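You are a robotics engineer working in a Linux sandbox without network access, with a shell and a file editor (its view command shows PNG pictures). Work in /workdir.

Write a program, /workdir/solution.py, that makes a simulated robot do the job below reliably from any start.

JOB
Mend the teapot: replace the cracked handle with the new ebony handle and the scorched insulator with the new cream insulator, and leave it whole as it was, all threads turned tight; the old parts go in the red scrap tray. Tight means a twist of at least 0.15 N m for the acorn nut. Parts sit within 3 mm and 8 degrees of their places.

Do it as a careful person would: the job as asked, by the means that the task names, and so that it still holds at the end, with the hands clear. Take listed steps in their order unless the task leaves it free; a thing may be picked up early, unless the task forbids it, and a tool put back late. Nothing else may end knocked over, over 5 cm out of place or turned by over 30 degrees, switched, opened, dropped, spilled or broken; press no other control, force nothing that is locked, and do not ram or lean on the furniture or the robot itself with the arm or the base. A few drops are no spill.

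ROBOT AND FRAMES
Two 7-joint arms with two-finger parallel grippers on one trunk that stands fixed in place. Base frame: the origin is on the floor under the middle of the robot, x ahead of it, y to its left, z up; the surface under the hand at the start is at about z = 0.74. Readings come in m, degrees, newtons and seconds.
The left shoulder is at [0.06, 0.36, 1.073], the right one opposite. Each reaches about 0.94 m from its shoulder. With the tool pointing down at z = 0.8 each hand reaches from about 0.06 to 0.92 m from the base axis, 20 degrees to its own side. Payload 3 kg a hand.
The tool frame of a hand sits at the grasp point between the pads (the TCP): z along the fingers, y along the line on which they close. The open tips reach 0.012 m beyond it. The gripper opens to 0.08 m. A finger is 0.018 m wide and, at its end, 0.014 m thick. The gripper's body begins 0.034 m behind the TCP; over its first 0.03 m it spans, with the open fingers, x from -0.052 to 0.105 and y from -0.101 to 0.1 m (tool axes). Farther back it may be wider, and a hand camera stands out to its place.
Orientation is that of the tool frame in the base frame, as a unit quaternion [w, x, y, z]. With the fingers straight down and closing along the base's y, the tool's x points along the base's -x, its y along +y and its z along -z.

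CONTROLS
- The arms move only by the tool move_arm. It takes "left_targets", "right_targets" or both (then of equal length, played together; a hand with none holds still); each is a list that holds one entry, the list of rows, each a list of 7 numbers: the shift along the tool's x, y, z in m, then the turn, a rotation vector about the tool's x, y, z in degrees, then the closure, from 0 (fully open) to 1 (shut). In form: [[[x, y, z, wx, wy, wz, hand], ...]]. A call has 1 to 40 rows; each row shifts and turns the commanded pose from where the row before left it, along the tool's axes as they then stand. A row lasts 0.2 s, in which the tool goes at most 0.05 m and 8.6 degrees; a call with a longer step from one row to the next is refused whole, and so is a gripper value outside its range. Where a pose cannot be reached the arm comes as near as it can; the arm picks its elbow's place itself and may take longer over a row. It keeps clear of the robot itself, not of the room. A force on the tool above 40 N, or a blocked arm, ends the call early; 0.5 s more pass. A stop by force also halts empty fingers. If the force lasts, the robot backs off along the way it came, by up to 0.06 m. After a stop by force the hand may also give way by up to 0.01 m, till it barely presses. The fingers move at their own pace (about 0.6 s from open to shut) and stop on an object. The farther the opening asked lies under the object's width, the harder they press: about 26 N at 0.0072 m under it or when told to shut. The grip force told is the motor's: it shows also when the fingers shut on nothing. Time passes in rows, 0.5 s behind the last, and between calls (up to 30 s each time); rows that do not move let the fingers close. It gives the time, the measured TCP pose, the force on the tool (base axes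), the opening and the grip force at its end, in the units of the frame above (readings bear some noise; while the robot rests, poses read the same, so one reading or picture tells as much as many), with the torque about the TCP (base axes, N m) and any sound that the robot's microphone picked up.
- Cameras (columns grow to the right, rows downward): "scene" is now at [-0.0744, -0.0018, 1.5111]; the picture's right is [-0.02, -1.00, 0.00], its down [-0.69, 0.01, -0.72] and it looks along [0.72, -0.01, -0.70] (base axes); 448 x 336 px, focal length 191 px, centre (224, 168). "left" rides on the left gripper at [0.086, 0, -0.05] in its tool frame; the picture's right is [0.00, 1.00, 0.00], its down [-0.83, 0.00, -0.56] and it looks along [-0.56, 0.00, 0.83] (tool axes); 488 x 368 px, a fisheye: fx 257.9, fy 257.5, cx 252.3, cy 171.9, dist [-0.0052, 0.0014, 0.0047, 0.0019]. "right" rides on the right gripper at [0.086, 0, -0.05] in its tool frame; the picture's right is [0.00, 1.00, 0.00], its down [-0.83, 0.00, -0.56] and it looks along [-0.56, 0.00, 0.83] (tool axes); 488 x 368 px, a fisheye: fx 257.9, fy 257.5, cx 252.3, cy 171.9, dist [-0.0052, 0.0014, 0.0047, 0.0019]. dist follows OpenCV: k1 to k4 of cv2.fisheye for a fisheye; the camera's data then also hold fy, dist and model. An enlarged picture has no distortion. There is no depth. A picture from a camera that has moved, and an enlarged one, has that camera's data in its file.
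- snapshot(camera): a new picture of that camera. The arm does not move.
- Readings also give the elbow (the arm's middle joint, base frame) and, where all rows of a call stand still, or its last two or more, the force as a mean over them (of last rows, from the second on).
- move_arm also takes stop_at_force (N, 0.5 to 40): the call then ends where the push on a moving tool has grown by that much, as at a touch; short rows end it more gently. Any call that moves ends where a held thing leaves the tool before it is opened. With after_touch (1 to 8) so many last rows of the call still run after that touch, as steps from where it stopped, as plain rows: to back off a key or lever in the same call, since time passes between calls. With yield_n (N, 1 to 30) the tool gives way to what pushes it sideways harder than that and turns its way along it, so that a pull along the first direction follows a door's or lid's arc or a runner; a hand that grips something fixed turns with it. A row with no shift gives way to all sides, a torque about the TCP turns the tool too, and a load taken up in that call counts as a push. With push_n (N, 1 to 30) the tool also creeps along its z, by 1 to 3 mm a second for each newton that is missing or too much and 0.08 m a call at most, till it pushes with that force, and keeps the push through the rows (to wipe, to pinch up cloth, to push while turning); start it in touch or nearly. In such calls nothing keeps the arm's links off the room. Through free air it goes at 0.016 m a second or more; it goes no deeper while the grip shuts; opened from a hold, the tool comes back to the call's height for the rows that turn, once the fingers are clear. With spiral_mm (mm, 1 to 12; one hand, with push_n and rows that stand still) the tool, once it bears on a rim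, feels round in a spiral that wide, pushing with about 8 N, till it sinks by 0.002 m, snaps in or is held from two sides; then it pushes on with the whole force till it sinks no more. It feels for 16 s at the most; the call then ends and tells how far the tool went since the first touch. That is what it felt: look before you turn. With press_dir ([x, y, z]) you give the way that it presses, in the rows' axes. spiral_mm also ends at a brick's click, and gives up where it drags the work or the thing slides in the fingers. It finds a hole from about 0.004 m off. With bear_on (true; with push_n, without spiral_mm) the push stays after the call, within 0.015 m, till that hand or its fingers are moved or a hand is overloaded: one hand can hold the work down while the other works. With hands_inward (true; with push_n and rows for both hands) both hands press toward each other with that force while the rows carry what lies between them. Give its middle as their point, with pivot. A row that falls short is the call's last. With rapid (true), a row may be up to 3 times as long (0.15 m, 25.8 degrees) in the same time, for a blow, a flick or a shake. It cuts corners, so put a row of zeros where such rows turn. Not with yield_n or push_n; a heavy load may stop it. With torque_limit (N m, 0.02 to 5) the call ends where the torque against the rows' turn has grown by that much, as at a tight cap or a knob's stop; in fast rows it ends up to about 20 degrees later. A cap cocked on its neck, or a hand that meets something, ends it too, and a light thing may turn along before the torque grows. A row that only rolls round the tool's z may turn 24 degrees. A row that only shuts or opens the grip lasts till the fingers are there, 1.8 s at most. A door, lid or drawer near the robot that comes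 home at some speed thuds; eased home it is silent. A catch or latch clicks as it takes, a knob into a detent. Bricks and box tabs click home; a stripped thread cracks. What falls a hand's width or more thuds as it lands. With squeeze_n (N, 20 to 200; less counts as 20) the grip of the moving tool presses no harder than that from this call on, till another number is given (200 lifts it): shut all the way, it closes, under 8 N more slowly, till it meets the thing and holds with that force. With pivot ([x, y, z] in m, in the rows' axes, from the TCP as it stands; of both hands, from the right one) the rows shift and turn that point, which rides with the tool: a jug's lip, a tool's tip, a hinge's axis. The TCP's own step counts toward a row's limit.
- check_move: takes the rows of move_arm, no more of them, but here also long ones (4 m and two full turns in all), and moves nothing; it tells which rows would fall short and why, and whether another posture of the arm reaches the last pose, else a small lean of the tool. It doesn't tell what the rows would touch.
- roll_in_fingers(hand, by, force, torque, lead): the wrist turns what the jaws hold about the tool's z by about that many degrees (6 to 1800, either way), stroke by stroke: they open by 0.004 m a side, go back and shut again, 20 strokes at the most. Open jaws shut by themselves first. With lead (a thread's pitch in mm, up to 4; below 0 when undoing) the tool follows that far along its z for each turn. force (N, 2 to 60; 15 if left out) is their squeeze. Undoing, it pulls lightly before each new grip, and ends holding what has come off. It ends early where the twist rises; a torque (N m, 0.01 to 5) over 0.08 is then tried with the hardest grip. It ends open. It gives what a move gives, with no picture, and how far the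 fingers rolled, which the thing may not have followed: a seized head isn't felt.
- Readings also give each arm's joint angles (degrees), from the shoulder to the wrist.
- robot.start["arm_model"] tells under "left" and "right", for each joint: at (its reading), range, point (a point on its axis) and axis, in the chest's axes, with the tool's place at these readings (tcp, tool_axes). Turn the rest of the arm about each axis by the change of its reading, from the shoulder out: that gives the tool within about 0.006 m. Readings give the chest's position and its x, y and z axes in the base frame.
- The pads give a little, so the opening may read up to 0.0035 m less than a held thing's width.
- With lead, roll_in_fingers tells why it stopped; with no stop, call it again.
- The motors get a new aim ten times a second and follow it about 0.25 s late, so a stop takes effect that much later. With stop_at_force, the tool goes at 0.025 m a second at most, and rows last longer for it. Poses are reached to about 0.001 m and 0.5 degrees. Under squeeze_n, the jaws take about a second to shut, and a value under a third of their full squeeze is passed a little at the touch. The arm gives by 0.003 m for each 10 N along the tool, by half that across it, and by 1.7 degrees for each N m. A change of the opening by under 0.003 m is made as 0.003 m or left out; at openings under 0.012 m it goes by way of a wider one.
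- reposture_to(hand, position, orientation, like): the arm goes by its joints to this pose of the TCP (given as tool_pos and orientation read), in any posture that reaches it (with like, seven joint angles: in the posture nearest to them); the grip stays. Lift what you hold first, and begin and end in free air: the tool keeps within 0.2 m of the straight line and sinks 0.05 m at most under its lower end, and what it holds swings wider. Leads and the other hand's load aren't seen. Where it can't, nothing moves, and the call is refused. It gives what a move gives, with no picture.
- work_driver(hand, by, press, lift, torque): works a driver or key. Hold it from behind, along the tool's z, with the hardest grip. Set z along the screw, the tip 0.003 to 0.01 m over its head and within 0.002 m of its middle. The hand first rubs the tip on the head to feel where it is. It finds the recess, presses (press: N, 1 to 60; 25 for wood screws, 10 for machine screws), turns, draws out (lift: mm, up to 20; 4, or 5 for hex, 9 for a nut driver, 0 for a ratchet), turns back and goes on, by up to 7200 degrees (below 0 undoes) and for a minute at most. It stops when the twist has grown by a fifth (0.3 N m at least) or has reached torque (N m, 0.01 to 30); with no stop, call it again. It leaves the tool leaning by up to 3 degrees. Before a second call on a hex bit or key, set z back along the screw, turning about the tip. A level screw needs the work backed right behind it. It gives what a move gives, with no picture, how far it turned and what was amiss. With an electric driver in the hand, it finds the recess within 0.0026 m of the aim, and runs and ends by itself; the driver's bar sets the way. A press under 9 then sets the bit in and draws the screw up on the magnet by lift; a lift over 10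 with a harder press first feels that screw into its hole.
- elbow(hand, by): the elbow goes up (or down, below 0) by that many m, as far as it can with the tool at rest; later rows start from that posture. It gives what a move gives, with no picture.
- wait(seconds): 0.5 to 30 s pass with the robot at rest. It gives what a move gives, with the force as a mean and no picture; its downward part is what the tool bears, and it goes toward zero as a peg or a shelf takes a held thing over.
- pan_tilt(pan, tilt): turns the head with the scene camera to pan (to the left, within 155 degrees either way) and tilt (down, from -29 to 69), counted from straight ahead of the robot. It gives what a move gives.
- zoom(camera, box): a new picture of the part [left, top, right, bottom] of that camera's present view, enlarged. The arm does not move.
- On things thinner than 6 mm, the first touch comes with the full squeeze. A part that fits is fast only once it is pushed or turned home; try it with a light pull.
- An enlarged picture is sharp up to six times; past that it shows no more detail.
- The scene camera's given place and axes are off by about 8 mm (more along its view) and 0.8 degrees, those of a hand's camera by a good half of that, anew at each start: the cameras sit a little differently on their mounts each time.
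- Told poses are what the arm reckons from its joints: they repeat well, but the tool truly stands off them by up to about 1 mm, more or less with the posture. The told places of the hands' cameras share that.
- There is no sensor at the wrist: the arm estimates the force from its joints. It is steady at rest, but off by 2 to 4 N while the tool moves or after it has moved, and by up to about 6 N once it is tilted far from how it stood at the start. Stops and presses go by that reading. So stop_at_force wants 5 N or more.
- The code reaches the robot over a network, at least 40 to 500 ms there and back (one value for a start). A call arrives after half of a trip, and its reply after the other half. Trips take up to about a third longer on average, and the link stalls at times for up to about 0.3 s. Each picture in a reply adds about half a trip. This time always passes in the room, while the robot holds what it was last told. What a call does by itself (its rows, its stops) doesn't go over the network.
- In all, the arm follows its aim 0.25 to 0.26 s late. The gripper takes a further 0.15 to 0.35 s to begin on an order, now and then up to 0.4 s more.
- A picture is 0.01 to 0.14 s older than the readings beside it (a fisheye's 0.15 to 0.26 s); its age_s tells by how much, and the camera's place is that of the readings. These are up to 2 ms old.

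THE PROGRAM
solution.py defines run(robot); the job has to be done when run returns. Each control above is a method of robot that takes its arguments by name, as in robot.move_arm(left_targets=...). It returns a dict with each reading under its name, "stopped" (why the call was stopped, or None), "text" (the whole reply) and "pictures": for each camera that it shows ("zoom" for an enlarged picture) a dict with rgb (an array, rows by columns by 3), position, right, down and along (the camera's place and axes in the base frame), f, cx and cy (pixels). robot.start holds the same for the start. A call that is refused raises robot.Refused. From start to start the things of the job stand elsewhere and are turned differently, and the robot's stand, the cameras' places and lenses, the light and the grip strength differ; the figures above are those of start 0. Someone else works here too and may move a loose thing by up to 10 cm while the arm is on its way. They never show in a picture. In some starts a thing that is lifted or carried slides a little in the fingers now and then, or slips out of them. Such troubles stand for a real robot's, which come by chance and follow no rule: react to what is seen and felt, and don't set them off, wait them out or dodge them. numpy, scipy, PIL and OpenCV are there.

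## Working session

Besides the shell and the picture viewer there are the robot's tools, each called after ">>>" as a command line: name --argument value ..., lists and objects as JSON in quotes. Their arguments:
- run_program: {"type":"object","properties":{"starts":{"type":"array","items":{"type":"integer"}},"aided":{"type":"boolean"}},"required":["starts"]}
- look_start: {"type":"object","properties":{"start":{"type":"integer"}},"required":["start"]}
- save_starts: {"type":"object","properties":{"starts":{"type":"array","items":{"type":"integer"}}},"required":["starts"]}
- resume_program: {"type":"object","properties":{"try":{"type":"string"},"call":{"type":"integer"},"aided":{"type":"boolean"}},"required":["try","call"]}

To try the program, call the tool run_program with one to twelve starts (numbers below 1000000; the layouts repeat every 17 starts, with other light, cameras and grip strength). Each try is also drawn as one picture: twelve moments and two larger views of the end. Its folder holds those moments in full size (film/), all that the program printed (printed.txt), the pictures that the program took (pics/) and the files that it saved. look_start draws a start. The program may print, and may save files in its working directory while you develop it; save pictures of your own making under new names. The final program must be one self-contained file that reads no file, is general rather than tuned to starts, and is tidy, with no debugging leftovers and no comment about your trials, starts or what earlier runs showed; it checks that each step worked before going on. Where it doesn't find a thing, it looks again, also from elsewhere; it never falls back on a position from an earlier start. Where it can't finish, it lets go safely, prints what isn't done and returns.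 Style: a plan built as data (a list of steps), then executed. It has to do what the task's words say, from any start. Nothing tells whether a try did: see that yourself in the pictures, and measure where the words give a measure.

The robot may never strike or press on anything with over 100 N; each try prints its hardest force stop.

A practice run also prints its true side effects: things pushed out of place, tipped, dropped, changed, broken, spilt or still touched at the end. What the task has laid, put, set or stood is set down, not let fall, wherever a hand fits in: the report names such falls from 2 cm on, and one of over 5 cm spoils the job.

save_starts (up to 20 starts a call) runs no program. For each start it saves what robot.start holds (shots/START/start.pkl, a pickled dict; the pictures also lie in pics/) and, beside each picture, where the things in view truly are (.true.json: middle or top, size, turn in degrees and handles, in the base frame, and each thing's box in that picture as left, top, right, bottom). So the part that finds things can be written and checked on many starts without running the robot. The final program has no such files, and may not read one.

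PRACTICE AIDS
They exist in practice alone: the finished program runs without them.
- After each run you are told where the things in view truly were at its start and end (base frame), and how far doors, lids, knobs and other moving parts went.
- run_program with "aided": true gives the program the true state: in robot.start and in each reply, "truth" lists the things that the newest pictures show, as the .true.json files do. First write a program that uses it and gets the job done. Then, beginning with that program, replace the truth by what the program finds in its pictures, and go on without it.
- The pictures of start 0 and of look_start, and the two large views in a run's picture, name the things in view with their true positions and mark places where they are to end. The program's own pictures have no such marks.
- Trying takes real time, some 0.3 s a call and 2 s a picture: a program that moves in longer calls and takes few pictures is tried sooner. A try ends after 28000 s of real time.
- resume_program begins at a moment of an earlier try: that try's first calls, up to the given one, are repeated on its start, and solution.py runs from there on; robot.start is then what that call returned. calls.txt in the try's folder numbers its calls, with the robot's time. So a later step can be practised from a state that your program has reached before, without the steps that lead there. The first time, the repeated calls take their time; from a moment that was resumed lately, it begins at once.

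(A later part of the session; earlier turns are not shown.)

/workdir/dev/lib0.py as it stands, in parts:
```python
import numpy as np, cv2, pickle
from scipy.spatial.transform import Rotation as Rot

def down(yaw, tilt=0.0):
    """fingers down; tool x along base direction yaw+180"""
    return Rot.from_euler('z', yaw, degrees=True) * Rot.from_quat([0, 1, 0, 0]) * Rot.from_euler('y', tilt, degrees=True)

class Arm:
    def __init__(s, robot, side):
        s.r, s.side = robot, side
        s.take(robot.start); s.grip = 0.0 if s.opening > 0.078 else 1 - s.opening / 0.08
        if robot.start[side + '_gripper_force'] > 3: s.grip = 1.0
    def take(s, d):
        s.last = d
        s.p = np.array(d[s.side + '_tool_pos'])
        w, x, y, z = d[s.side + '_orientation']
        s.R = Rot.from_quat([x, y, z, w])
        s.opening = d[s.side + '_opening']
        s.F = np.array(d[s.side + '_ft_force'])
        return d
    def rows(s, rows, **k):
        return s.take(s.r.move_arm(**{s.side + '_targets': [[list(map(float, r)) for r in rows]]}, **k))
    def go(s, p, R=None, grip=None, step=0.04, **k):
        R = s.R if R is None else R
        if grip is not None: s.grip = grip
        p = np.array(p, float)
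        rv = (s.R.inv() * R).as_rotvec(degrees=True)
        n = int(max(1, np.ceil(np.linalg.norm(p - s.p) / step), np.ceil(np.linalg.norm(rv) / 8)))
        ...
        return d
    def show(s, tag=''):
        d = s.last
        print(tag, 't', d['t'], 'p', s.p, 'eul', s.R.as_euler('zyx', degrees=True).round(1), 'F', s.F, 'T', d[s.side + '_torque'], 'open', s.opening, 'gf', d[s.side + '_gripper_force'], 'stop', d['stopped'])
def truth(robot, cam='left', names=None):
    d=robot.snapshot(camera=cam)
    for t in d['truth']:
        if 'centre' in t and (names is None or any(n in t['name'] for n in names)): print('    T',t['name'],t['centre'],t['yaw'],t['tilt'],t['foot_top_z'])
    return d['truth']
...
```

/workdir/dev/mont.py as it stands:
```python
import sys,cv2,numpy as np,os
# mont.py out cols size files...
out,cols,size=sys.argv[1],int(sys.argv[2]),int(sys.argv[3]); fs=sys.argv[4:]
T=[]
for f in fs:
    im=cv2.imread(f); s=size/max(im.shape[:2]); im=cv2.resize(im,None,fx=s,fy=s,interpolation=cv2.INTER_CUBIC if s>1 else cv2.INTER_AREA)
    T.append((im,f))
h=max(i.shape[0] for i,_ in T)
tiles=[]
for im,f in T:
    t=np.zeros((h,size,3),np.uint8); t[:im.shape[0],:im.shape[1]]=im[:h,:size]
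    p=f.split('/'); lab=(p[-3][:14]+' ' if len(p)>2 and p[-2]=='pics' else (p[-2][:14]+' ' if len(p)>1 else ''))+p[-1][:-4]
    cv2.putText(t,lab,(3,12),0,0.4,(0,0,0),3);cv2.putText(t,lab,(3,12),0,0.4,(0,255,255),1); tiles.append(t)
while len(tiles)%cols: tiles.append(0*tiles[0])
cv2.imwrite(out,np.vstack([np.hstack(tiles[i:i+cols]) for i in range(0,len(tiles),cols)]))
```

>>> run_program --starts '[0]' --aided true

```text
start 0: the program ran to its end; ended at 58 s after 52 calls; force stops 0; side effects: none; picture: runs/005_start0/film.png
truly, at the start (base frame, m): silver teapot middle [0.669, 0.107, 0.822], turned -142.0 degrees; cream insulator middle [0.845, 0.268, 0.745], turned 77.0 degrees; cream insulator middle [0.615, 0.064, 0.873], turned -142.0 degrees; ebony handle middle [0.802, 0.366, 0.748], turned 82.0 degrees; acorn nut middle [0.684, 0.118, 0.906], turned -142.0 degrees; acorn nut middle [0.615, 0.064, 0.906], turned -142.0 degrees; cracked handle middle [0.649, 0.091, 0.887], turned -142.0 degrees; scorched insulator middle [0.684, 0.118, 0.873], turned -142.0 degrees; pot scrap top [0.75, -0.14, 0.744], turned -93.0 degrees; red scrap tray middle [0.75, -0.14, 0.752], turned -93.0 degrees
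truly, at the end (base frame, m): silver teapot middle [0.669, 0.107, 0.822], turned -142.0 degrees; cream insulator middle [0.845, 0.268, 0.745], turned 77.0 degrees; cream insulator middle [0.615, 0.064, 0.873], turned -142.0 degrees; ebony handle middle [0.802, 0.366, 0.748], turned 82.0 degrees; acorn nut middle [0.684, 0.118, 0.906], turned -142.0 degrees; acorn nut middle [0.615, 0.064, 0.906], turned -142.0 degrees; cracked handle middle [0.649, 0.091, 0.887], turned -142.0 degrees; scorched insulator middle [0.684, 0.118, 0.873], turned -142.0 degrees; pot scrap top [0.75, -0.14, 0.744], turned -93.0 degrees; red scrap tray middle [0.75, -0.14, 0.752], turned -93.0 degrees; teapot leaflet middle [1.024, 0.149, 0.873], turned -95.0 degrees
.5] T [0.04, 0.07, 0.08] open 0.04 gf 0.1 stop None
z2 t 40.8 p [0.6816 0.1182 0.9558] eul [ 179.9   -0.3 -179.9] F [2.1 0.9 0.1] T [0.03, 0.1, 0.2] open 0.04 gf 0.1 stop None
z2 t 41.7 p [0.6815 0.1182 0.9537] eul [ 179.9   -0.3 -179.9] F [ 1.5  1.2 -0.4] T [0.0, 0.04, 0.18] open 0.04 gf 0.1 stop None
z2 t 42.6 p [0.6814 0.118  0.9516] eul [ 179.9   -0.3 -179.9] F [ 1.8  0.8 -0.3] T [0.03, 0.02, 0.18] open 0.04 gf 0.0 stop None
z2 t 43.5 p [0.6816 0.118  0.9495] eul [ 179.9   -0.3 -179.9] F [ 1.9  0.7 -0.3] T [-0.02, 0.06, 0.16] open 0.04 gf 0.0 stop None
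z2 t 44.4 p [0.6816 0.1181 0.9473] eul [ 179.9   -0.3 -179.9] F [1.8 0.3 0.2] T [0.03, 0.02, 0.15] open 0.04 gf 0.1 stop None
wait t 45.5 p [0.6816 0.118  0.9475] eul [ 179.9   -0.3 -179.9] F [1.9 0.3 0.1] T [0.03, 0.02, 0.15] open 0.04 gf 0.1 stop None
wait t 46.7 p [0.6816 0.118  0.9474] eul [ 179.9   -0.3 -179.9] F [1.8 0.3 0.1] T [0.03, 0.02, 0.15] open 0.04 gf 0.1 stop None
r5 t 47.6 p [0.6821 0.1177 0.9475] eul [-174.7   -0.4  179.7] F [ 0.7  0.8 -0.5] T [-0.03, -0.14, 0.12] open 0.04 gf 0.0 stop None
r5 t 48.5 p [0.6822 0.1178 0.9479] eul [-170.    -0.4  179.8] F [ 1.3  1.1 -0.2] T [-0.1, -0.11, 0.04] open 0.04 gf 0.1 stop None
r5 t 49.4 p [0.682  0.1183 0.9479] eul [-164.8   -0.4  179.8] F [ 1.5  0.9 -0.4] T [-0.03, -0.11, 0.0] open 0.04 gf 0.1 stop None
r5 t 50.3 p [0.6822 0.1184 0.9485] eul [-160.    -0.3  179.8] F [ 2.2  0.1 -0.2] T [-0.02, -0.06, -0.03] open 0.04 gf 0.0 stop None
r5 t 51.2 p [0.6821 0.1179 0.9473] eul [-154.9   -0.3  179.8] F [-0.1 -0.4 -0.1] T [0.08, -0.15, -0.05] open 0.04 gf 0.1 stop None
r5 t 52.1 p [0.682  0.1181 0.9482] eul [-149.8   -0.3  179.9] F [-0.1  0.   0.5] T [0.01, -0.16, 0.04] open 0.04 gf 0.1 stop None
r-5 t 53.0 p [0.6822 0.1183 0.9477] eul [-155.2   -0.3  179.8] F [ 1.  -0.4  1.3] T [0.11, 0.0, 0.07] open 0.04 gf 0.0 stop None
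r-5 t 54.0 p [0.682  0.1178 0.9477] eul [-159.9   -0.2  179.9] F [0.4 1.3 0.6] T [0.01, 0.0, 0.0] open 0.04 gf 0.0 stop None
r-5 t 54.9 p [0.6821 0.1182 0.9478] eul [-164.9   -0.3  179.8] F [0.  0.2 0.1] T [0.14, 0.02, -0.01] open 0.04 gf 0.1 stop None
r-5 t 55.8 p [0.6821 0.1183 0.9477] eul [-169.9   -0.2  179.8] F [ 1.4  0.2 -0.8] T [0.01, 0.22, 0.03] open 0.04 gf 0.0 stop None
r-5 t 56.9 p [0.6819 0.1177 0.9477] eul [-174.7   -0.2  179.7] F [1.1 0.9 0.2] T [-0.06, 0.08, 0.05] open 0.04 gf 0.0 stop None
r-5 t 57.8 p [0.6821 0.1183 0.9476] eul [-179.9   -0.2  179.8] F [ 0.8 -0.8 -0.1] T [0.05, 0.02, -0.01] open 0.04 gf 0.0 stop None
```

```bash
cd /workdir; ls runs; ls runs/005_start0; cat runs/005_start0/printed.txt | cut -c1-150|head -24
```

```text
002_start1
003_start0
004_start0
005_start0
calls.txt
film
film.png
pics
printed.txt
solution.py
v00.pkl
v01.pkl
v02.pkl
v03.pkl
v04.pkl
v05.pkl
v06.pkl
v07.pkl
v08.pkl
 t 4.8 p [0.6335 0.1108 1.0031] eul [-1.279e+02  1.000e-01 -1.798e+02] F [2.4 1.3 1.6] T [-0.28, 0.25, -0.12] open 0.08 gf 0.1 stop None
 t 7.4 p [0.5663 0.1963 0.951 ] eul [-124.3   18.   155.6] F [2.9 1.  0.6] T [-0.03, 0.06, -0.34] open 0.08 gf 0.0 stop None
 t 9.2 p [0.5342 0.2386 0.8927] eul [-115.5   29.   134.6] F [ 1.3 -0.2  0.3] T [-0.04, -0.13, -0.28] open 0.08 gf 0.0 stop None
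 t 12.3 p [0.5604 0.2057 1.0467] eul [-126.4   12.2  164. ] F [1.9 0.1 1.1] T [-0.03, 0.06, -0.21] open 0.08 gf 0.1 stop None
 t 15.1 p [0.6578 0.0797 1.0054] eul [-126.   -12.4 -163.8] F [ 0.9  0.7 -0.9] T [-0.03, -0.14, -0.04] open 0.08 gf 0.0 stop None
 t 18.2 p [0.6239 0.0937 1.0018] eul [-172.9    0.3  179.5] F [ 1.5 -0.1  1.5] T [0.06, -0.16, -0.07] open 0.08 gf 0.0 stop None
 t 20.4 p [0.6208 0.0682 1.02  ] eul [ 141.6   -0.  -179.9] F [0.9 1.1 0.8] T [-0.1, -0.05, -0.22] open 0.08 gf 0.0 stop None
 t 22.4 p [0.6756 0.1117 1.0204] eul [138.2 -23.5 160.5] F [1.2 0.8 0.1] T [-0.01, -0.06, 0.02] open 0.08 gf 0.1 stop None
 t 24.8 p [0.6465 0.0648 1.0025] eul [  96.8    0.4 -179.8] F [1.4 1.  0.1] T [-0.1, -0.08, -0.04] open 0.08 gf 0.1 stop None
 t 28.1 p [0.6835 0.1183 0.9599] eul [-180.    -0.3 -179.9] F [2.  1.2 0.3] T [-0.12, 0.03, 0.06] open 0.04 gf 0.0 stop None
zero t 29.0 p [0.6834 0.1181 0.9599] eul [ 179.9   -0.3 -179.9] F [1.9 1.1 0.5] T [-0.11, 0.04, 0.05] open 0.04 gf 0.1 stop None
zero t 29.9 p [0.6834 0.1181 0.96  ] eul [ 179.9   -0.3 -179.9] F [1.9 1.1 0.5] T [-0.11, 0.02, 0.05] open 0.04 gf 0.0 stop None
zero t 30.8 p [0.6834 0.1181 0.96  ] eul [ 179.9   -0.3 -179.9] F [1.9 1.1 0.5] T [-0.11, 0.03, 0.05] open 0.04 gf 0.1 stop None
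zero t 31.7 p [0.6834 0.1181 0.96  ] eul [ 179.9   -0.3 -179.9] F [1.9 1.1 0.5] T [-0.11, 0.03, 0.05] open 0.04 gf 0.0 stop None
x.2 t 32.6 p [0.6834 0.1181 0.96  ] eul [ 179.9   -0.3 -179.9] F [1.9 1.2 0.5] T [-0.11, 0.04, 0.06] open 0.04 gf 0.0 stop None
x.2 t 33.5 p [0.6834 0.1181 0.96  ] eul [ 179.9   -0.3 -179.9] F [1.9 1.1 0.5] T [-0.11, 0.02, 0.05] open 0.04 gf 0.0 stop None
x.2 t 34.4 p [0.6834 0.1181 0.96  ] eul [ 179.9   -0.3 -179.9] F [1.8 1.1 0.5] T [-0.11, 0.02, 0.05] open 0.04 gf 0.0 stop None
x.2 t 35.3 p [0.6826 0.1181 0.9602] eul [ 179.9   -0.3 -179.9] F [1.9 1.1 0.7] T [-0.02, 0.02, 0.02] open 0.04 gf 0.1 stop None
x.2 t 36.2 p [0.6826 0.1181 0.96  ] eul [ 179.9   -0.3 -179.9] F [1.9 1.1 0.7] T [-0.02, 0.01, 0.02] open 0.04 gf 0.1 stop None
x.2 t 37.1 p [0.6826 0.1181 0.96  ] eul [ 179.9   -0.3 -179.9] F [1.9 1.1 0.8] T [-0.01, 0.02, 0.02] open 0.04 gf 0.0 stop None
x.2 t 38.0 p [0.6826 0.1181 0.96  ] eul [ 179.9   -0.3 -179.9] F [1.9 1.1 0.7] T [-0.02, 0.02, 0.02] open 0.04 gf 0.0 stop None
x.2 t 39.0 p [0.6826 0.1181 0.96  ] eul [ 179.9   -0.3 -179.9] F [1.9 1.1 0.8] T [-0.02, 0.0, 0.02] open 0.04 gf 0.0 stop None
z2 t 39.9 p [0.6815 0.118  0.9578] eul [ 179.9   -0.3 -179.9] F [2.  0.9 0.5] T [0.04, 0.07, 0.08] open 0.04 gf 0.1 stop None
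z2 t 40.8 p [0.6816 0.1182 0.9558] eul [ 179.9   -0.3 -179.9] F [2.1 0.9 0.1] T [0.03, 0.1, 0.2] open 0.04 gf 0.1 stop None
```

```bash
cd /workdir && python3 dev/mont.py pics/m.png 3 488 runs/005_start0/pics/*zoom.png; python3 -c "
import pickle
d=pickle.load(open('runs/005_start0/v00.pkl','rb')); print(d['keys'],{k:v for k,v in d['pic'].items() if k!='rgb'})
import numpy as np
for i in range(9):
    d=pickle.load(open('runs/005_start0/v%02d.pkl'%i,'rb')); p=d['pic']; R=d['R']
    print((R.T@(p['position']-d['p'])).round(4),(R.T@p['along']).round(4),(R.T@p['right']).round(4))
"
```

```text
['stopped', 'text', '1.93 times; it has an f, cx and cy of its own', 'truth', 'pictures'] {'position': array([0.5801, 0.178 , 1.0527]), 'right': array([0.7889, 0.6146, 0.0025]), 'down': array([ 0.5073, -0.6534,  0.5619]), 'along': array([ 0.3469, -0.4419, -0.8272]), 'f': 498.9, 'cx': 244.5, 'cy': 243.6, 'age_s': 0.192}
[ 0.0859 -0.0007 -0.0495] [-5.632e-01 -6.000e-04  8.262e-01] [4.0000e-04 1.0001e+00 1.1000e-03]
[ 0.0867 -0.0001 -0.0494] [-0.5641 -0.002   0.8258] [-1.0e-04  1.0e+00  2.4e-03]
[ 0.0865 -0.0004 -0.05  ] [-0.5622 -0.002   0.8271] [4.000e-04 9.999e-01 2.700e-03]
[ 0.0865 -0.0001 -0.0496] [-0.5632 -0.0032  0.8262] [-0.0019  1.      0.0026]
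[ 0.0863 -0.0001 -0.0498] [-0.5626 -0.0012  0.8268] [-8.0000e-04  1.0001e+00  1.0000e-03]
[ 0.0862 -0.0001 -0.05  ] [-0.5617 -0.0017  0.8273] [-1.8000e-03  1.0001e+00  9.0000e-04]
[ 0.087   0.0002 -0.0499] [-0.5607 -0.0019  0.8281] [-3.7e-03  1.0e+00 -2.0e-04]
[ 0.0863  0.     -0.0496] [-0.5619 -0.0014  0.8273] [-1.300e-03  9.999e-01  6.000e-04]
[ 0.0867  0.0002 -0.0505] [-5.598e-01 -6.000e-04  8.286e-01] [-0.0031  1.     -0.0014]
```

View /workdir/pics/m.png

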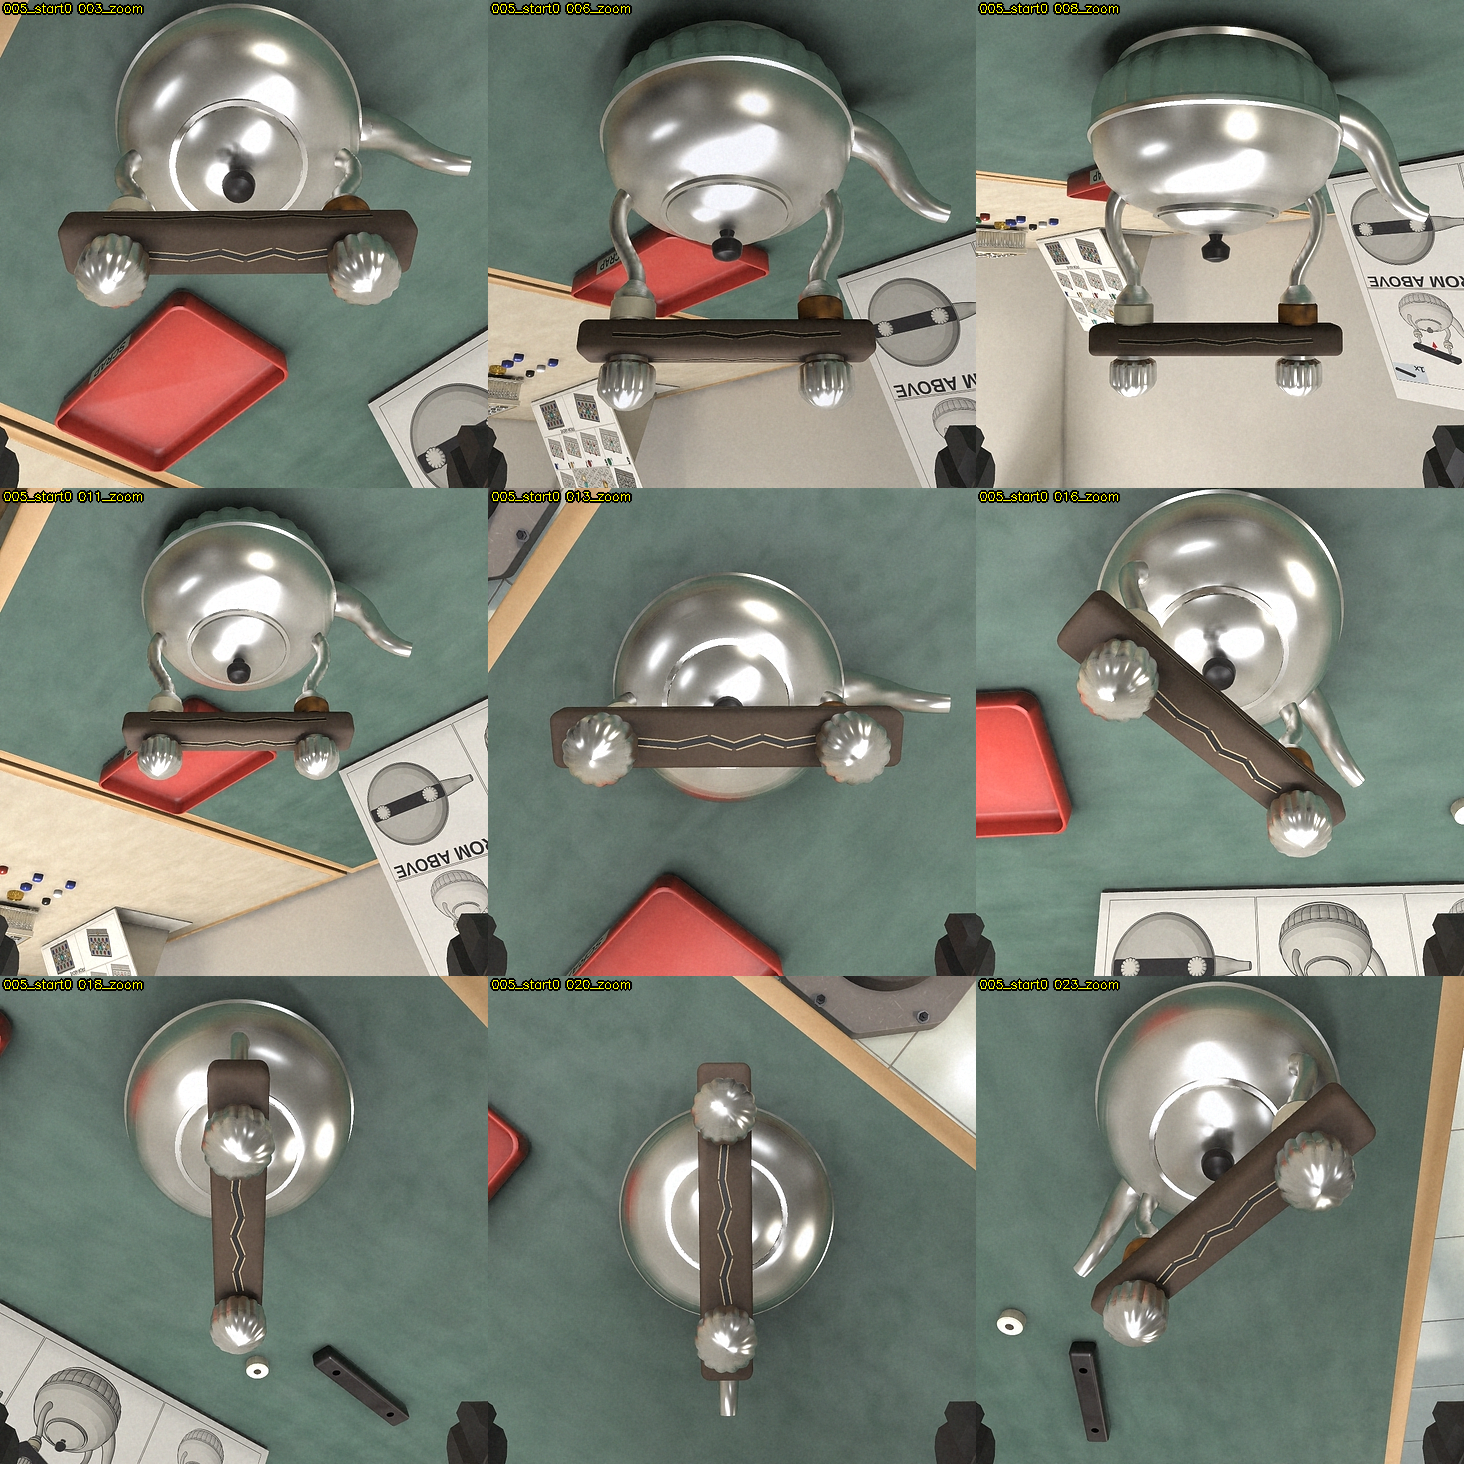

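```bash
cd /workdir && cat > dev/side.py <<'E'
import pickle,numpy as np,cv2
d=pickle.load(open('runs/005_start0/v02.pkl','rb')); p=d['pic']
C=np.array([0.6493,0.091,0]); a=np.radians(38); s=np.array([np.cos(a),np.sin(a),0])
k=5
r,z=np.meshgrid(np.arange(-80,135,1/k)/1e3,np.arange(930,730,-1/k)/1e3)
P=C+r[...,None]*s+z[...,None]*[0,0,1]
M=np.array([p['right'],p['down'],p['along']]); Q=(P-p['position'])@M.T
u=Q[...,0]/Q[...,2]*p['f']+p['cx']; v=Q[...,1]/Q[...,2]*p['f']+p['cy']
im=cv2.remap(p['rgb'][...,::-1].copy(),u.astype('f4'),v.astype('f4'),cv2.INTER_CUBIC)
for x in range(-80,135,10):
    cv2.line(im,((x+80)*k,0),((x+80)*k,2000),(255,128,0),1); cv2.putText(im,str(x),((x+80)*k+2,12),0,.4,(0,0,255))
for y in range(930,730,-10):
    cv2.line(im,(0,(930-y)*k),(2000,(930-y)*k),(255,128,0),1); cv2.putText(im,str(y),(2,(930-y)*k-2),0,.4,(0,0,255))
cv2.imwrite('pics/m.png',im)
E
python3 dev/side.py
```

```text
(no output)
```

View /workdir/pics/m.png

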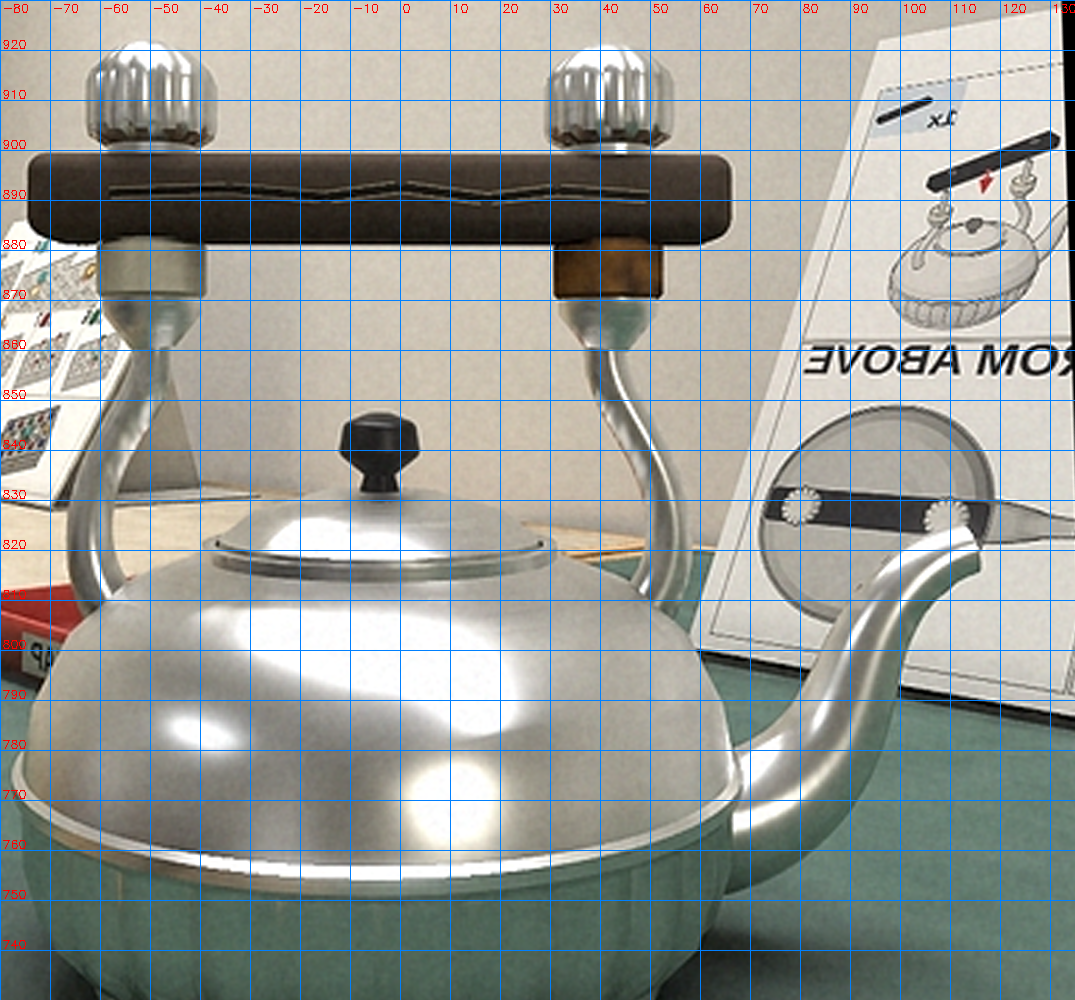

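```bash
cd /workdir
python3 - <<'E'
s=open('/workdir/dev/lib0.py').read()
s=s.replace("""        if robot.start[side""","""        s.cp, s.cR = s.p.copy(), s.R
        if robot.start[side""")
s=s.replace("""    def rows(s, rows, **k):
        return s.take(s.r.move_arm(**{s.side + '_targets': [[list(map(float, r)) for r in rows]]}, **k))""","""    def rows(s, rows, **k):
        d = s.take(s.r.move_arm(**{s.side + '_targets': [[list(map(float, r)) for r in rows]]}, **k))
        for r in rows:
            s.cp = s.cp + s.cR.apply(r[:3]); s.cR = s.cR * Rot.from_rotvec(r[3:6], degrees=True)
        s.grip = rows[-1][6]
        if d['stopped'] or 'push_n' in k: s.cp, s.cR = s.p.copy(), s.R
        return d""")
a=s.index('    def go'); b=s.index('    def show')
s=s[:a]+s[a:b].replace('s.p','s.cp').replace('s.R','s.cR')+s[b:]
s=s.replace("'eul', s.R.as_euler('zyx', degrees=True).round(1)","'eul', (s.R*down(0).inv()).as_euler('ZYX', degrees=True).round(1)")
s=s.replace("import numpy as np, cv2, pickle","import numpy as np, cv2, pickle\nnp.set_printoptions(suppress=True,linewidth=200)")
s=s.replace("if 'centre' in t and (","if 'centre' in t and 'leaflet' not in t['name'] and (")
open('/workdir/dev/lib0.py','w').write(s)
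E
cat dev/lib0.py > solution.py; cat >> solution.py <<'E'
def run(robot):
    L=Arm(robot,'left'); R=Arm(robot,'right')
    C=np.array([0.6493,0.091,0]); a=np.radians(38); s=np.array([np.cos(a),np.sin(a),0]); Z=np.array([0,0,1.])
    H=down(38,-60); P=C-0.064*s+0.885*Z
    R.go(P-H.apply([0,0,0.06])+0.05*Z,H,grip=0.4); R.show()
    R.go(P-H.apply([0,0,0.04]),H); R.go(P,H,step=0.01); R.show()
    R.rows([[0,0,0,0,0,0,1]]); R.show('held')
    A=C+0.044*s
    L.go(A+0.97*Z,down(-120),grip=0.55); L.go(A+0.909*Z,step=0.01); L.show()
    robot.zoom(camera='scene', box=[145,95,285,200])
    for sg in (1,-1):
        print(robot.check_move(left_targets=[[[0,0,0,0,0,sg*15,0.55]]*16])['text'])
    truth(robot,names=['nut','teapot'])
    L.rows([[0,0,0,0,0,0,1]]); L.show('grip')
    for i in range(12):
        d=L.rows([[0,0,0,0,0,-4,1]]); print('undo',round((L.R*down(0).inv()).as_euler('ZYX',degrees=True)[0],1),d['left_torque'],L.F,d['right_ft_force'],d['left_opening'],d['stopped'])
    truth(robot,names=['nut','teapot'])
    for i in range(30):
        d=L.rows([[0,0,0,0,0,4,1]]); print('do',round((L.R*down(0).inv()).as_euler('ZYX',degrees=True)[0],1),d['left_torque'],L.F,d['right_ft_force'],d['left_opening'],d['stopped'],[l for l in d['text'].split('\n') if 'sound' in l or 'crack' in l])
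        if i%5==4 and i>8: truth(robot,names=['nut','teapot'])
E
```

```text
(no output)
```

>>> run_program --starts '[0]' --aided true

```text
start 0: the program ran to its end; ended at 59 s after 59 calls; force stops 0; side effects: pot handle old is still touched; pot nut0 is still touched; picture: runs/006_start0/film.png
truly, at the start (base frame, m): silver teapot middle [0.669, 0.107, 0.822], turned -142.0 degrees; cream insulator middle [0.845, 0.268, 0.745], turned 77.0 degrees; cream insulator middle [0.615, 0.064, 0.873], turned -142.0 degrees; ebony handle middle [0.802, 0.366, 0.748], turned 82.0 degrees; acorn nut middle [0.684, 0.118, 0.906], turned -142.0 degrees; acorn nut middle [0.615, 0.064, 0.906], turned -142.0 degrees; cracked handle middle [0.649, 0.091, 0.887], turned -142.0 degrees; scorched insulator middle [0.684, 0.118, 0.873], turned -142.0 degrees; pot scrap top [0.75, -0.14, 0.744], turned -93.0 degrees; red scrap tray middle [0.75, -0.14, 0.752], turned -93.0 degrees
truly, at the end (base frame, m): silver teapot middle [0.67, 0.107, 0.823], turned -142.0 degrees; cream insulator middle [0.845, 0.268, 0.745], turned 77.0 degrees; cream insulator middle [0.615, 0.064, 0.873], turned -142.0 degrees; ebony handle middle [0.802, 0.366, 0.748], turned 82.0 degrees; acorn nut middle [0.684, 0.118, 0.907], turned 146.0 degrees; acorn nut middle [0.615, 0.064, 0.906], turned -142.0 degrees; cracked handle middle [0.65, 0.091, 0.887], turned -142.0 degrees; scorched insulator middle [0.685, 0.118, 0.874], turned -142.0 degrees; pot scrap top [0.75, -0.14, 0.744], turned -93.0 degrees; red scrap tray middle [0.75, -0.14, 0.752], turned -93.0 degrees; teapot leaflet middle [1.024, 0.149, 0.873], turned -95.0 degrees
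ne []
    T silver teapot [0.67, 0.107, 0.822] -142.0 0 [0.74, 0.904]
    T acorn nut [0.684, 0.118, 0.906] -134.0 0 [0.895, 0.917]
    T acorn nut [0.615, 0.064, 0.906] -142.0 0 [0.895, 0.917]
do -116.1 [0.01, -0.02, 0.04] [ 0.9 -0.7 -1. ] [2.2, -2.8, 4.4] 0.0243 None []
do -119.7 [-0.11, -0.02, 0.12] [1.7 0.6 0.3] [2.2, -2.8, 4.3] 0.0243 None []
do -123.9 [-0.08, 0.07, 0.03] [1.9 0.6 0.2] [2.6, -2.9, 4.4] 0.0243 None []
do -128.0 [0.0, 0.04, -0.02] [ 1.8 -0.3  0.5] [3.5, -2.8, 5.0] 0.0243 None []
do -131.8 [-0.06, -0.01, 0.05] [1.4 0.  0.7] [3.5, -2.5, 5.0] 0.0243 None []
    T silver teapot [0.67, 0.106, 0.822] -142.0 0 [0.74, 0.904]
    T acorn nut [0.684, 0.118, 0.906] -154.0 0 [0.895, 0.917]
    T acorn nut [0.615, 0.064, 0.906] -142.0 0 [0.895, 0.917]
do -136.0 [-0.04, 0.05, 0.02] [2.4 0.4 0.2] [2.5, -2.8, 5.4] 0.0243 None []
do -139.9 [-0.12, 0.0, 0.02] [2.1 1.7 0.5] [3.4, -2.6, 5.1] 0.0243 None []
do -144.0 [-0.17, -0.2, -0.09] [1.6 0.5 0.2] [2.4, -3.4, 5.1] 0.0243 None []
do -147.8 [-0.09, -0.25, 0.06] [ 0.7  0.2 -0.4] [2.5, -2.9, 5.1] 0.0243 None []
do -151.8 [-0.06, -0.22, 0.06] [ 0.6  0.  -0.4] [3.1, -3.0, 5.2] 0.0243 None []
    T silver teapot [0.67, 0.107, 0.822] -142.0 0 [0.74, 0.905]
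    T acorn nut [0.684, 0.118, 0.906] -174.0 0 [0.895, 0.917]
    T acorn nut [0.615, 0.064, 0.906] -142.0 0 [0.895, 0.917]
do -155.9 [-0.11, -0.22, 0.16] [ 1.1  0.3 -0.2] [2.1, -3.1, 5.3] 0.0243 None []
do -159.9 [-0.02, -0.12, 0.12] [ 0.5 -0.6  0.5] [3.5, -2.7, 5.1] 0.0243 None []
do -163.9 [0.13, 0.01, 0.03] [3.  0.  0.7] [1.1, -3.2, 5.4] 0.0243 None []
do -167.8 [0.07, -0.01, 0.1] [ 2.1 -0.8  0.2] [1.7, -2.9, 5.5] 0.0243 None []
do -171.7 [0.12, 0.05, 0.07] [ 1.8 -1.4  1.4] [2.7, -2.0, 5.4] 0.0243 None []
    T silver teapot [0.67, 0.107, 0.822] -142.0 0 [0.74, 0.905]
    T acorn nut [0.684, 0.118, 0.906] 166.0 0 [0.895, 0.918]
    T acorn nut [0.615, 0.064, 0.906] -142.0 0 [0.895, 0.917]
do -176.0 [-0.07, 0.01, -0.01] [1.1 0.5 1.6] [2.7, -2.5, 5.4] 0.0243 None []
do -179.9 [0.05, -0.03, -0.04] [ 3.3 -0.4  1.7] [1.2, -2.8, 5.7] 0.0243 None []
do 176.1 [-0.08, 0.0, -0.05] [ 3.4 -0.3  2.2] [1.2, -2.6, 5.7] 0.0243 None []
do 172.3 [0.04, -0.15, 0.0] [ 1.8 -0.7  1.7] [1.6, -2.5, 5.7] 0.0243 None []
do 168.0 [0.04, -0.22, 0.02] [ 1.2 -0.6  1.3] [2.1, -2.3, 5.6] 0.0243 None []
    T silver teapot [0.67, 0.107, 0.823] -142.0 0 [0.74, 0.905]
    T acorn nut [0.684, 0.118, 0.907] 146.0 0 [0.895, 0.918]
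    T acorn nut [0.615, 0.064, 0.906] -142.0 0 [0.895, 0.917]
```

```bash
cd /workdir; cat runs/006_start0/printed.txt | cut -c1-400|head -52
```

```text
 t 5.4 p [0.5585 0.0199 0.9649] eul [ 38.1 -59.9  -0.1] F [ 2.4 -3.   4.5] T [-0.18, 0.36, 0.46] open 0.048 gf 0.1 stop None
 t 8.0 p [0.5992 0.051  0.8839] eul [ 37.9 -59.8  -0.1] F [ 1.1 -3.3  4.3] T [-0.25, 0.28, 0.58] open 0.048 gf 0.0 stop None
held t 9.3 p [0.5989 0.0511 0.8841] eul [ 38.1 -59.9  -0.1] F [ 1.7 -3.3  4.2] T [-0.21, 0.29, 0.62] open 0.0215 gf 26.1 stop None
 t 15.4 p [0.6843 0.1185 0.9103] eul [-120.1    0.2    0.1] F [ 1.2  1.3 -0.3] T [-0.2, -0.13, 0.13] open 0.036 gf 0.0 stop None
left hand would fall short: row 10, 11, 12, 13, 14, 15, 16 (row 10: joint 7 at its end (1 is at the shoulder); short by 0.0 m and 3.0 degrees; another posture of the arm reaches the last pose)
every row is in reach
    T silver teapot [0.669, 0.107, 0.822] -142.0 0 [0.74, 0.904]
    T acorn nut [0.684, 0.118, 0.906] -142.0 0 [0.895, 0.917]
    T acorn nut [0.615, 0.064, 0.906] -142.0 0 [0.895, 0.917]
grip t 17.6 p [0.684  0.1183 0.9095] eul [-120.1    0.2    0.1] F [0.1 2.  0.4] T [-0.23, -0.1, 0.15] open 0.0243 gf 26.4 stop None
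undo -116.1 [-0.14, -0.04, 0.15] [ 0.8  1.3 -0.2] [1.2, -3.5, 4.4] 0.0243 None
undo -112.0 [-0.14, 0.04, 0.04] [ 1.8  1.2 -0.7] [2.0, -3.1, 4.5] 0.0243 None
undo -108.1 [-0.28, -0.12, 0.03] [2.4 0.5 0. ] [1.7, -3.7, 4.5] 0.0243 None
undo -104.0 [-0.18, -0.17, 0.07] [ 2.1  1.2 -0.3] [1.9, -3.4, 4.4] 0.0243 None
undo -100.0 [-0.23, -0.21, 0.15] [1.4 1.5 0. ] [2.1, -3.3, 4.4] 0.0243 None
undo -95.8 [-0.08, -0.24, 0.13] [ 0.3  0.2 -0.4] [2.3, -3.1, 4.5] 0.0243 None
undo -92.3 [-0.16, -0.28, 0.2] [ 0.3  1.7 -1.1] [2.0, -3.2, 4.3] 0.0243 None
undo -88.2 [-0.11, -0.03, 0.26] [ 1.4  1.3 -0.8] [2.2, -3.1, 4.4] 0.0243 None
undo -84.2 [-0.16, -0.1, 0.19] [ 1.1  0.4 -1.3] [2.1, -3.0, 4.4] 0.0243 None
undo -80.2 [-0.15, -0.13, 0.07] [ 1.5  0.9 -1.5] [2.3, -3.0, 4.3] 0.0243 None
undo -76.1 [-0.14, -0.04, 0.08] [ 1.9  0.6 -1.2] [2.2, -3.1, 4.4] 0.0243 None
undo -72.2 [-0.31, 0.02, 0.14] [ 1.7 -0.2 -0.9] [2.1, -2.9, 4.3] 0.0243 None
    T silver teapot [0.67, 0.107, 0.822] -142.0 0 [0.74, 0.904]
    T acorn nut [0.684, 0.118, 0.906] -94.0 0 [0.895, 0.917]
    T acorn nut [0.615, 0.064, 0.906] -142.0 0 [0.895, 0.917]
do -76.2 [-0.22, 0.14, 0.07] [2.3 0.8 0. ] [2.1, -3.0, 4.4] 0.0243 None []
do -80.0 [-0.16, 0.23, 0.09] [ 2.4  0.2 -0.3] [2.0, -3.1, 4.3] 0.0243 None []
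do -83.8 [-0.19, 0.13, 0.06] [1.5 0.2 0. ] [2.2, -2.8, 4.3] 0.0243 None []
do -88.1 [-0.15, 0.14, 0.06] [1.8 1.1 0.5] [2.3, -2.9, 4.3] 0.0243 None []
do -92.1 [-0.11, 0.22, 0.18] [ 2.2 -0.4  0.6] [2.3, -2.8, 4.4] 0.0243 None []
do -96.2 [0.02, 0.13, 0.13] [ 1.9 -0.3  0.4] [2.1, -3.0, 4.3] 0.0243 None []
do -99.8 [-0.07, 0.12, 0.09] [ 2.   0.6 -0.2] [2.3, -2.8, 4.4] 0.0243 None []
do -103.9 [-0.13, 0.1, 0.09] [ 0.7  0.  -0.3] [2.3, -2.9, 4.4] 0.0243 None []
do -108.0 [-0.09, 0.18, 0.03] [0.9 0.5 0. ] [2.3, -2.7, 4.4] 0.0243 None []
do -111.9 [0.0, 0.02, 0.05] [ 0.  -0.9  0.1] [2.3, -2.8, 4.4] 0.0243 None []
    T silver teapot [0.67, 0.107, 0.822] -142.0 0 [0.74, 0.904]
    T acorn nut [0.684, 0.118, 0.906] -134.0 0 [0.895, 0.917]
    T acorn nut [0.615, 0.064, 0.906] -142.0 0 [0.895, 0.917]
do -116.1 [0.01, -0.02, 0.04] [ 0.9 -0.7 -1. ] [2.2, -2.8, 4.4] 0.0243 None []
do -119.7 [-0.11, -0.02, 0.12] [1.7 0.6 0.3] [2.2, -2.8, 4.3] 0.0243 None []
do -123.9 [-0.08, 0.07, 0.03] [1.9 0.6 0.2] [2.6, -2.9, 4.4] 0.0243 None []
do -128.0 [0.0, 0.04, -0.02] [ 1.8 -0.3  0.5] [3.5, -2.8, 5.0] 0.0243 None []
do -131.8 [-0.06, -0.01, 0.05] [1.4 0.  0.7] [3.5, -2.5, 5.0] 0.0243 None []
    T silver teapot [0.67, 0.106, 0.822] -142.0 0 [0.74, 0.904]
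    T acorn nut [0.684, 0.118, 0.906] -154.0 0 [0.895, 0.917]
    T acorn nut [0.615, 0.064, 0.906] -142.0 0 [0.895, 0.917]
do -136.0 [-0.04, 0.05, 0.02] [2.4 0.4 0.2] [2.5, -2.8, 5.4] 0.0243 None []
do -139.9 [-0.12, 0.0, 0.02] [2.1 1.7 0.5] [3.4, -2.6, 5.1] 0.0243 None []
do -144.0 [-0.17, -0.2, -0.09] [1.6 0.5 0.2] [2.4, -3.4, 5.1] 0.0243 None []
do -147.8 [-0.09, -0.25, 0.06] [ 0.7  0.2 -0.4] [2.5, -2.9, 5.1] 0.0243 None []
do -151.8 [-0.06, -0.22, 0.06] [ 0.6  0.  -0.4] [3.1, -3.0, 5.2] 0.0243 None []
    T silver teapot [0.67, 0.107, 0.822] -142.0 0 [0.74, 0.905]
```

```bash
cd /workdir && cat dev/lib0.py > solution.py; cat >> solution.py <<'E'
def yaw(A): return round((A.R*down(0).inv()).as_euler('ZYX',degrees=True)[0],1)
def run(robot):
    L=Arm(robot,'left'); R=Arm(robot,'right')
    L.rows([[0,0,0,0,0,0,.6]]*4)
    L.rows([[0,0,0,0,0,-20,.6]]*6)
    tot=0
    for k in range(3):
        for i in range(11):
            L.rows([[0,0,0,0,0,0,1]])
            st=10 if k==0 and i<6 else 20
            tot+=st
            d=L.rows([[0,0,0,0,0,5,1]]*(st//5)+[[0,0,0,0,0,0,1]]*3)
            e=L.rows([[0,0,0,0,0,0,.6]]*6)
            print('do',tot,yaw(L),'dT',np.subtract(d['left_torque'],e['left_torque']).round(2),'dF',np.subtract(d['left_mean force'],e['left_mean force']).round(1),'R',np.subtract(d['right_mean force'],e['right_mean force']).round(1),np.subtract(d['right_torque'],e['right_torque']).round(2)[2],d['left_opening'],d['stopped'],[l for l in d['text'].split('\n') if 'sound' in l or 'crack' in l or 'heard' in l])
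        truth(robot,names=['nut','teapot'])
        L.rows([[0,0,0,0,0,-20,.6]]*(8 if k==0 else 11))
E
grep -n . runs/006_start0/calls.txt | head -12
```

```text
1:1 5.4 s move_arm
2:2 6.5 s move_arm
3:3 8.0 s move_arm
4:4 9.3 s move_arm
5:5 13.3 s move_arm
6:6 15.4 s move_arm
7:7 15.6 s zoom
8:8 15.9 s check_move
9:9 16.1 s check_move
10:10 16.3 s snapshot
11:11 17.6 s move_arm
12:12 19.3 s move_arm
```

>>> resume_program --try "006_start0" --call 6 --aided true

```text
start 0: the program ran to its end; ended at 212 s after 107 calls; force stops 0; side effects: pot handle old is still touched; picture: runs/007_start0/film.png
truly, at the start (base frame, m): silver teapot middle [0.669, 0.107, 0.822], turned -142.0 degrees; cream insulator middle [0.845, 0.268, 0.745], turned 77.0 degrees; cream insulator middle [0.615, 0.064, 0.873], turned -142.0 degrees; ebony handle middle [0.802, 0.366, 0.748], turned 82.0 degrees; acorn nut middle [0.684, 0.118, 0.906], turned -142.0 degrees; acorn nut middle [0.615, 0.064, 0.906], turned -142.0 degrees; cracked handle middle [0.649, 0.091, 0.887], turned -142.0 degrees; scorched insulator middle [0.684, 0.118, 0.873], turned -142.0 degrees; pot scrap top [0.75, -0.14, 0.744], turned -93.0 degrees; red scrap tray middle [0.75, -0.14, 0.752], turned -93.0 degrees
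truly, at the end (base frame, m): silver teapot middle [0.67, 0.106, 0.822], turned -143.0 degrees; cream insulator middle [0.845, 0.268, 0.745], turned 77.0 degrees; cream insulator middle [0.615, 0.064, 0.873], turned -142.0 degrees; ebony handle middle [0.802, 0.366, 0.748], turned 82.0 degrees; acorn nut middle [0.685, 0.117, 0.905], turned 12.0 degrees; acorn nut middle [0.615, 0.064, 0.906], turned -143.0 degrees; cracked handle middle [0.65, 0.091, 0.887], turned -142.0 degrees; scorched insulator middle [0.685, 0.117, 0.873], turned -142.0 degrees; red scrap tray middle [0.75, -0.14, 0.752], turned -93.0 degrees; teapot leaflet middle [1.024, 0.149, 0.873], turned -95.0 degrees
T acorn nut [0.615, 0.064, 0.906] -142.0 0 [0.895, 0.917]
do 180 -20.0 dT [-0.02  0.01  0.1 ] dF [ 0.3 -0.   0.1] R [-0.1  0.2  0.1] -0.05 0.0235 None []
do 200 -39.8 dT [-0.01  0.    0.11] dF [ 0.1 -0.2  0.2] R [-0.2  0.5  0. ] -0.06 0.0235 None []
do 220 -60.1 dT [0.07 0.03 0.13] dF [ 1.5 -0.5  0.3] R [-0.3  0.1  0.1] -0.05 0.0235 None []
do 240 -79.9 dT [-0.04  0.    0.17] dF [ 2.   1.1 -0.2] R [-0.4  0.3  0.2] -0.07 0.0243 None []
do 260 -99.4 dT [-0.04 -0.01  0.37] dF [3.2 0.2 0.1] R [-0.1  0.6  0.5] -0.01 0.0235 None []
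do 280 -119.9 dT [-0.07  0.02  0.17] dF [ 2.6 -0.1 -0.1] R [-0.6 -0.5  0.2] 0.0 0.024 None []
do 300 -140.2 dT [-0.11  0.12  0.23] dF [ 0.4 -0.2  0.2] R [-0.4  1.3  0.2] -0.25 0.024 None []
do 320 -159.9 dT [-0.11  0.   -0.03] dF [-1.1 -0.5  0.5] R [-0.1  0.2  0. ] 0.06 0.024 None []
do 340 179.9 dT [0.02 0.01 0.28] dF [ 0.7 -2.  -0. ] R [-0.4  0.7  0. ] -0.13 0.024 None []
do 360 160.0 dT [-0.1  -0.01 -0.03] dF [-0.3  0.3  0.2] R [-0.1  0.   0.1] -0.06 0.0235 None []
do 380 139.9 dT [0.01 0.02 0.17] dF [-0.  -0.1  0.1] R [-0.2  0.8  0. ] -0.14 0.0243 None []
    T silver teapot [0.67, 0.106, 0.822] -142.0 0 [0.74, 0.904]
    T acorn nut [0.685, 0.117, 0.905] 12.0 0 [0.894, 0.917]
    T acorn nut [0.615, 0.064, 0.906] -142.0 0 [0.895, 0.917]
do 400 -20.1 dT [ 0.08  0.   -0.02] dF [-0.1  0.   0.2] R [0.  0.1 0.1] 0.04 0.0235 None []
do 420 -39.9 dT [0.04 0.   0.16] dF [-0.2  0.3  0.1] R [-0.3  0.8  0.1] -0.08 0.0243 None []
do 440 -60.3 dT [0.02 0.05 0.12] dF [ 0.2 -0.1  0.1] R [-0.  0. -0.] 0.0 0.0235 None []
do 460 -79.9 dT [ 0.13 -0.16  0.04] dF [ 2.2 -0.4 -0.3] R [0.1 0.1 0.2] 0.01 0.0243 None []
do 480 -99.2 dT [0.02 0.04 0.36] dF [ 4.2 -0.2 -0. ] R [-1.3  1.6 -0.4] -0.11 0.0235 None []
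do 500 -119.7 dT [-0.04 -0.1   0.17] dF [ 2.9 -0.6  0.1] R [-0.6 -0.5  0. ] 0.02 0.024 None []
do 520 -140.0 dT [-0.04  0.03  0.29] dF [ 2.3 -0.9  1. ] R [-1.3  1.2 -0. ] -0.12 0.0238 None []
do 540 -160.0 dT [-0.14 -0.09 -0.01] dF [ 1.3 -2.   0.3] R [-0.6  0.4  0. ] 0.12 0.024 None []
do 560 -180.0 dT [0.04 0.   0.2 ] dF [ 0.3 -1.8 -0.1] R [-0.2  0.5  0.1] -0.04 0.024 None []
do 580 160.1 dT [-0.01  0.03 -0.05] dF [-0.  -0.3  0.3] R [-0.2  0.3  0.1] -0.01 0.0235 None []
do 600 140.2 dT [-0.02 -0.04  0.15] dF [-0.1 -0.2  0. ] R [-0.5  0.8  0. ] -0.07 0.0243 None []
    T silver teapot [0.67, 0.106, 0.822] -143.0 0 [0.74, 0.904]
    T acorn nut [0.685, 0.117, 0.905] 12.0 0 [0.894, 0.917]
    T acorn nut [0.615, 0.064, 0.906] -143.0 0 [0.895, 0.917]
```

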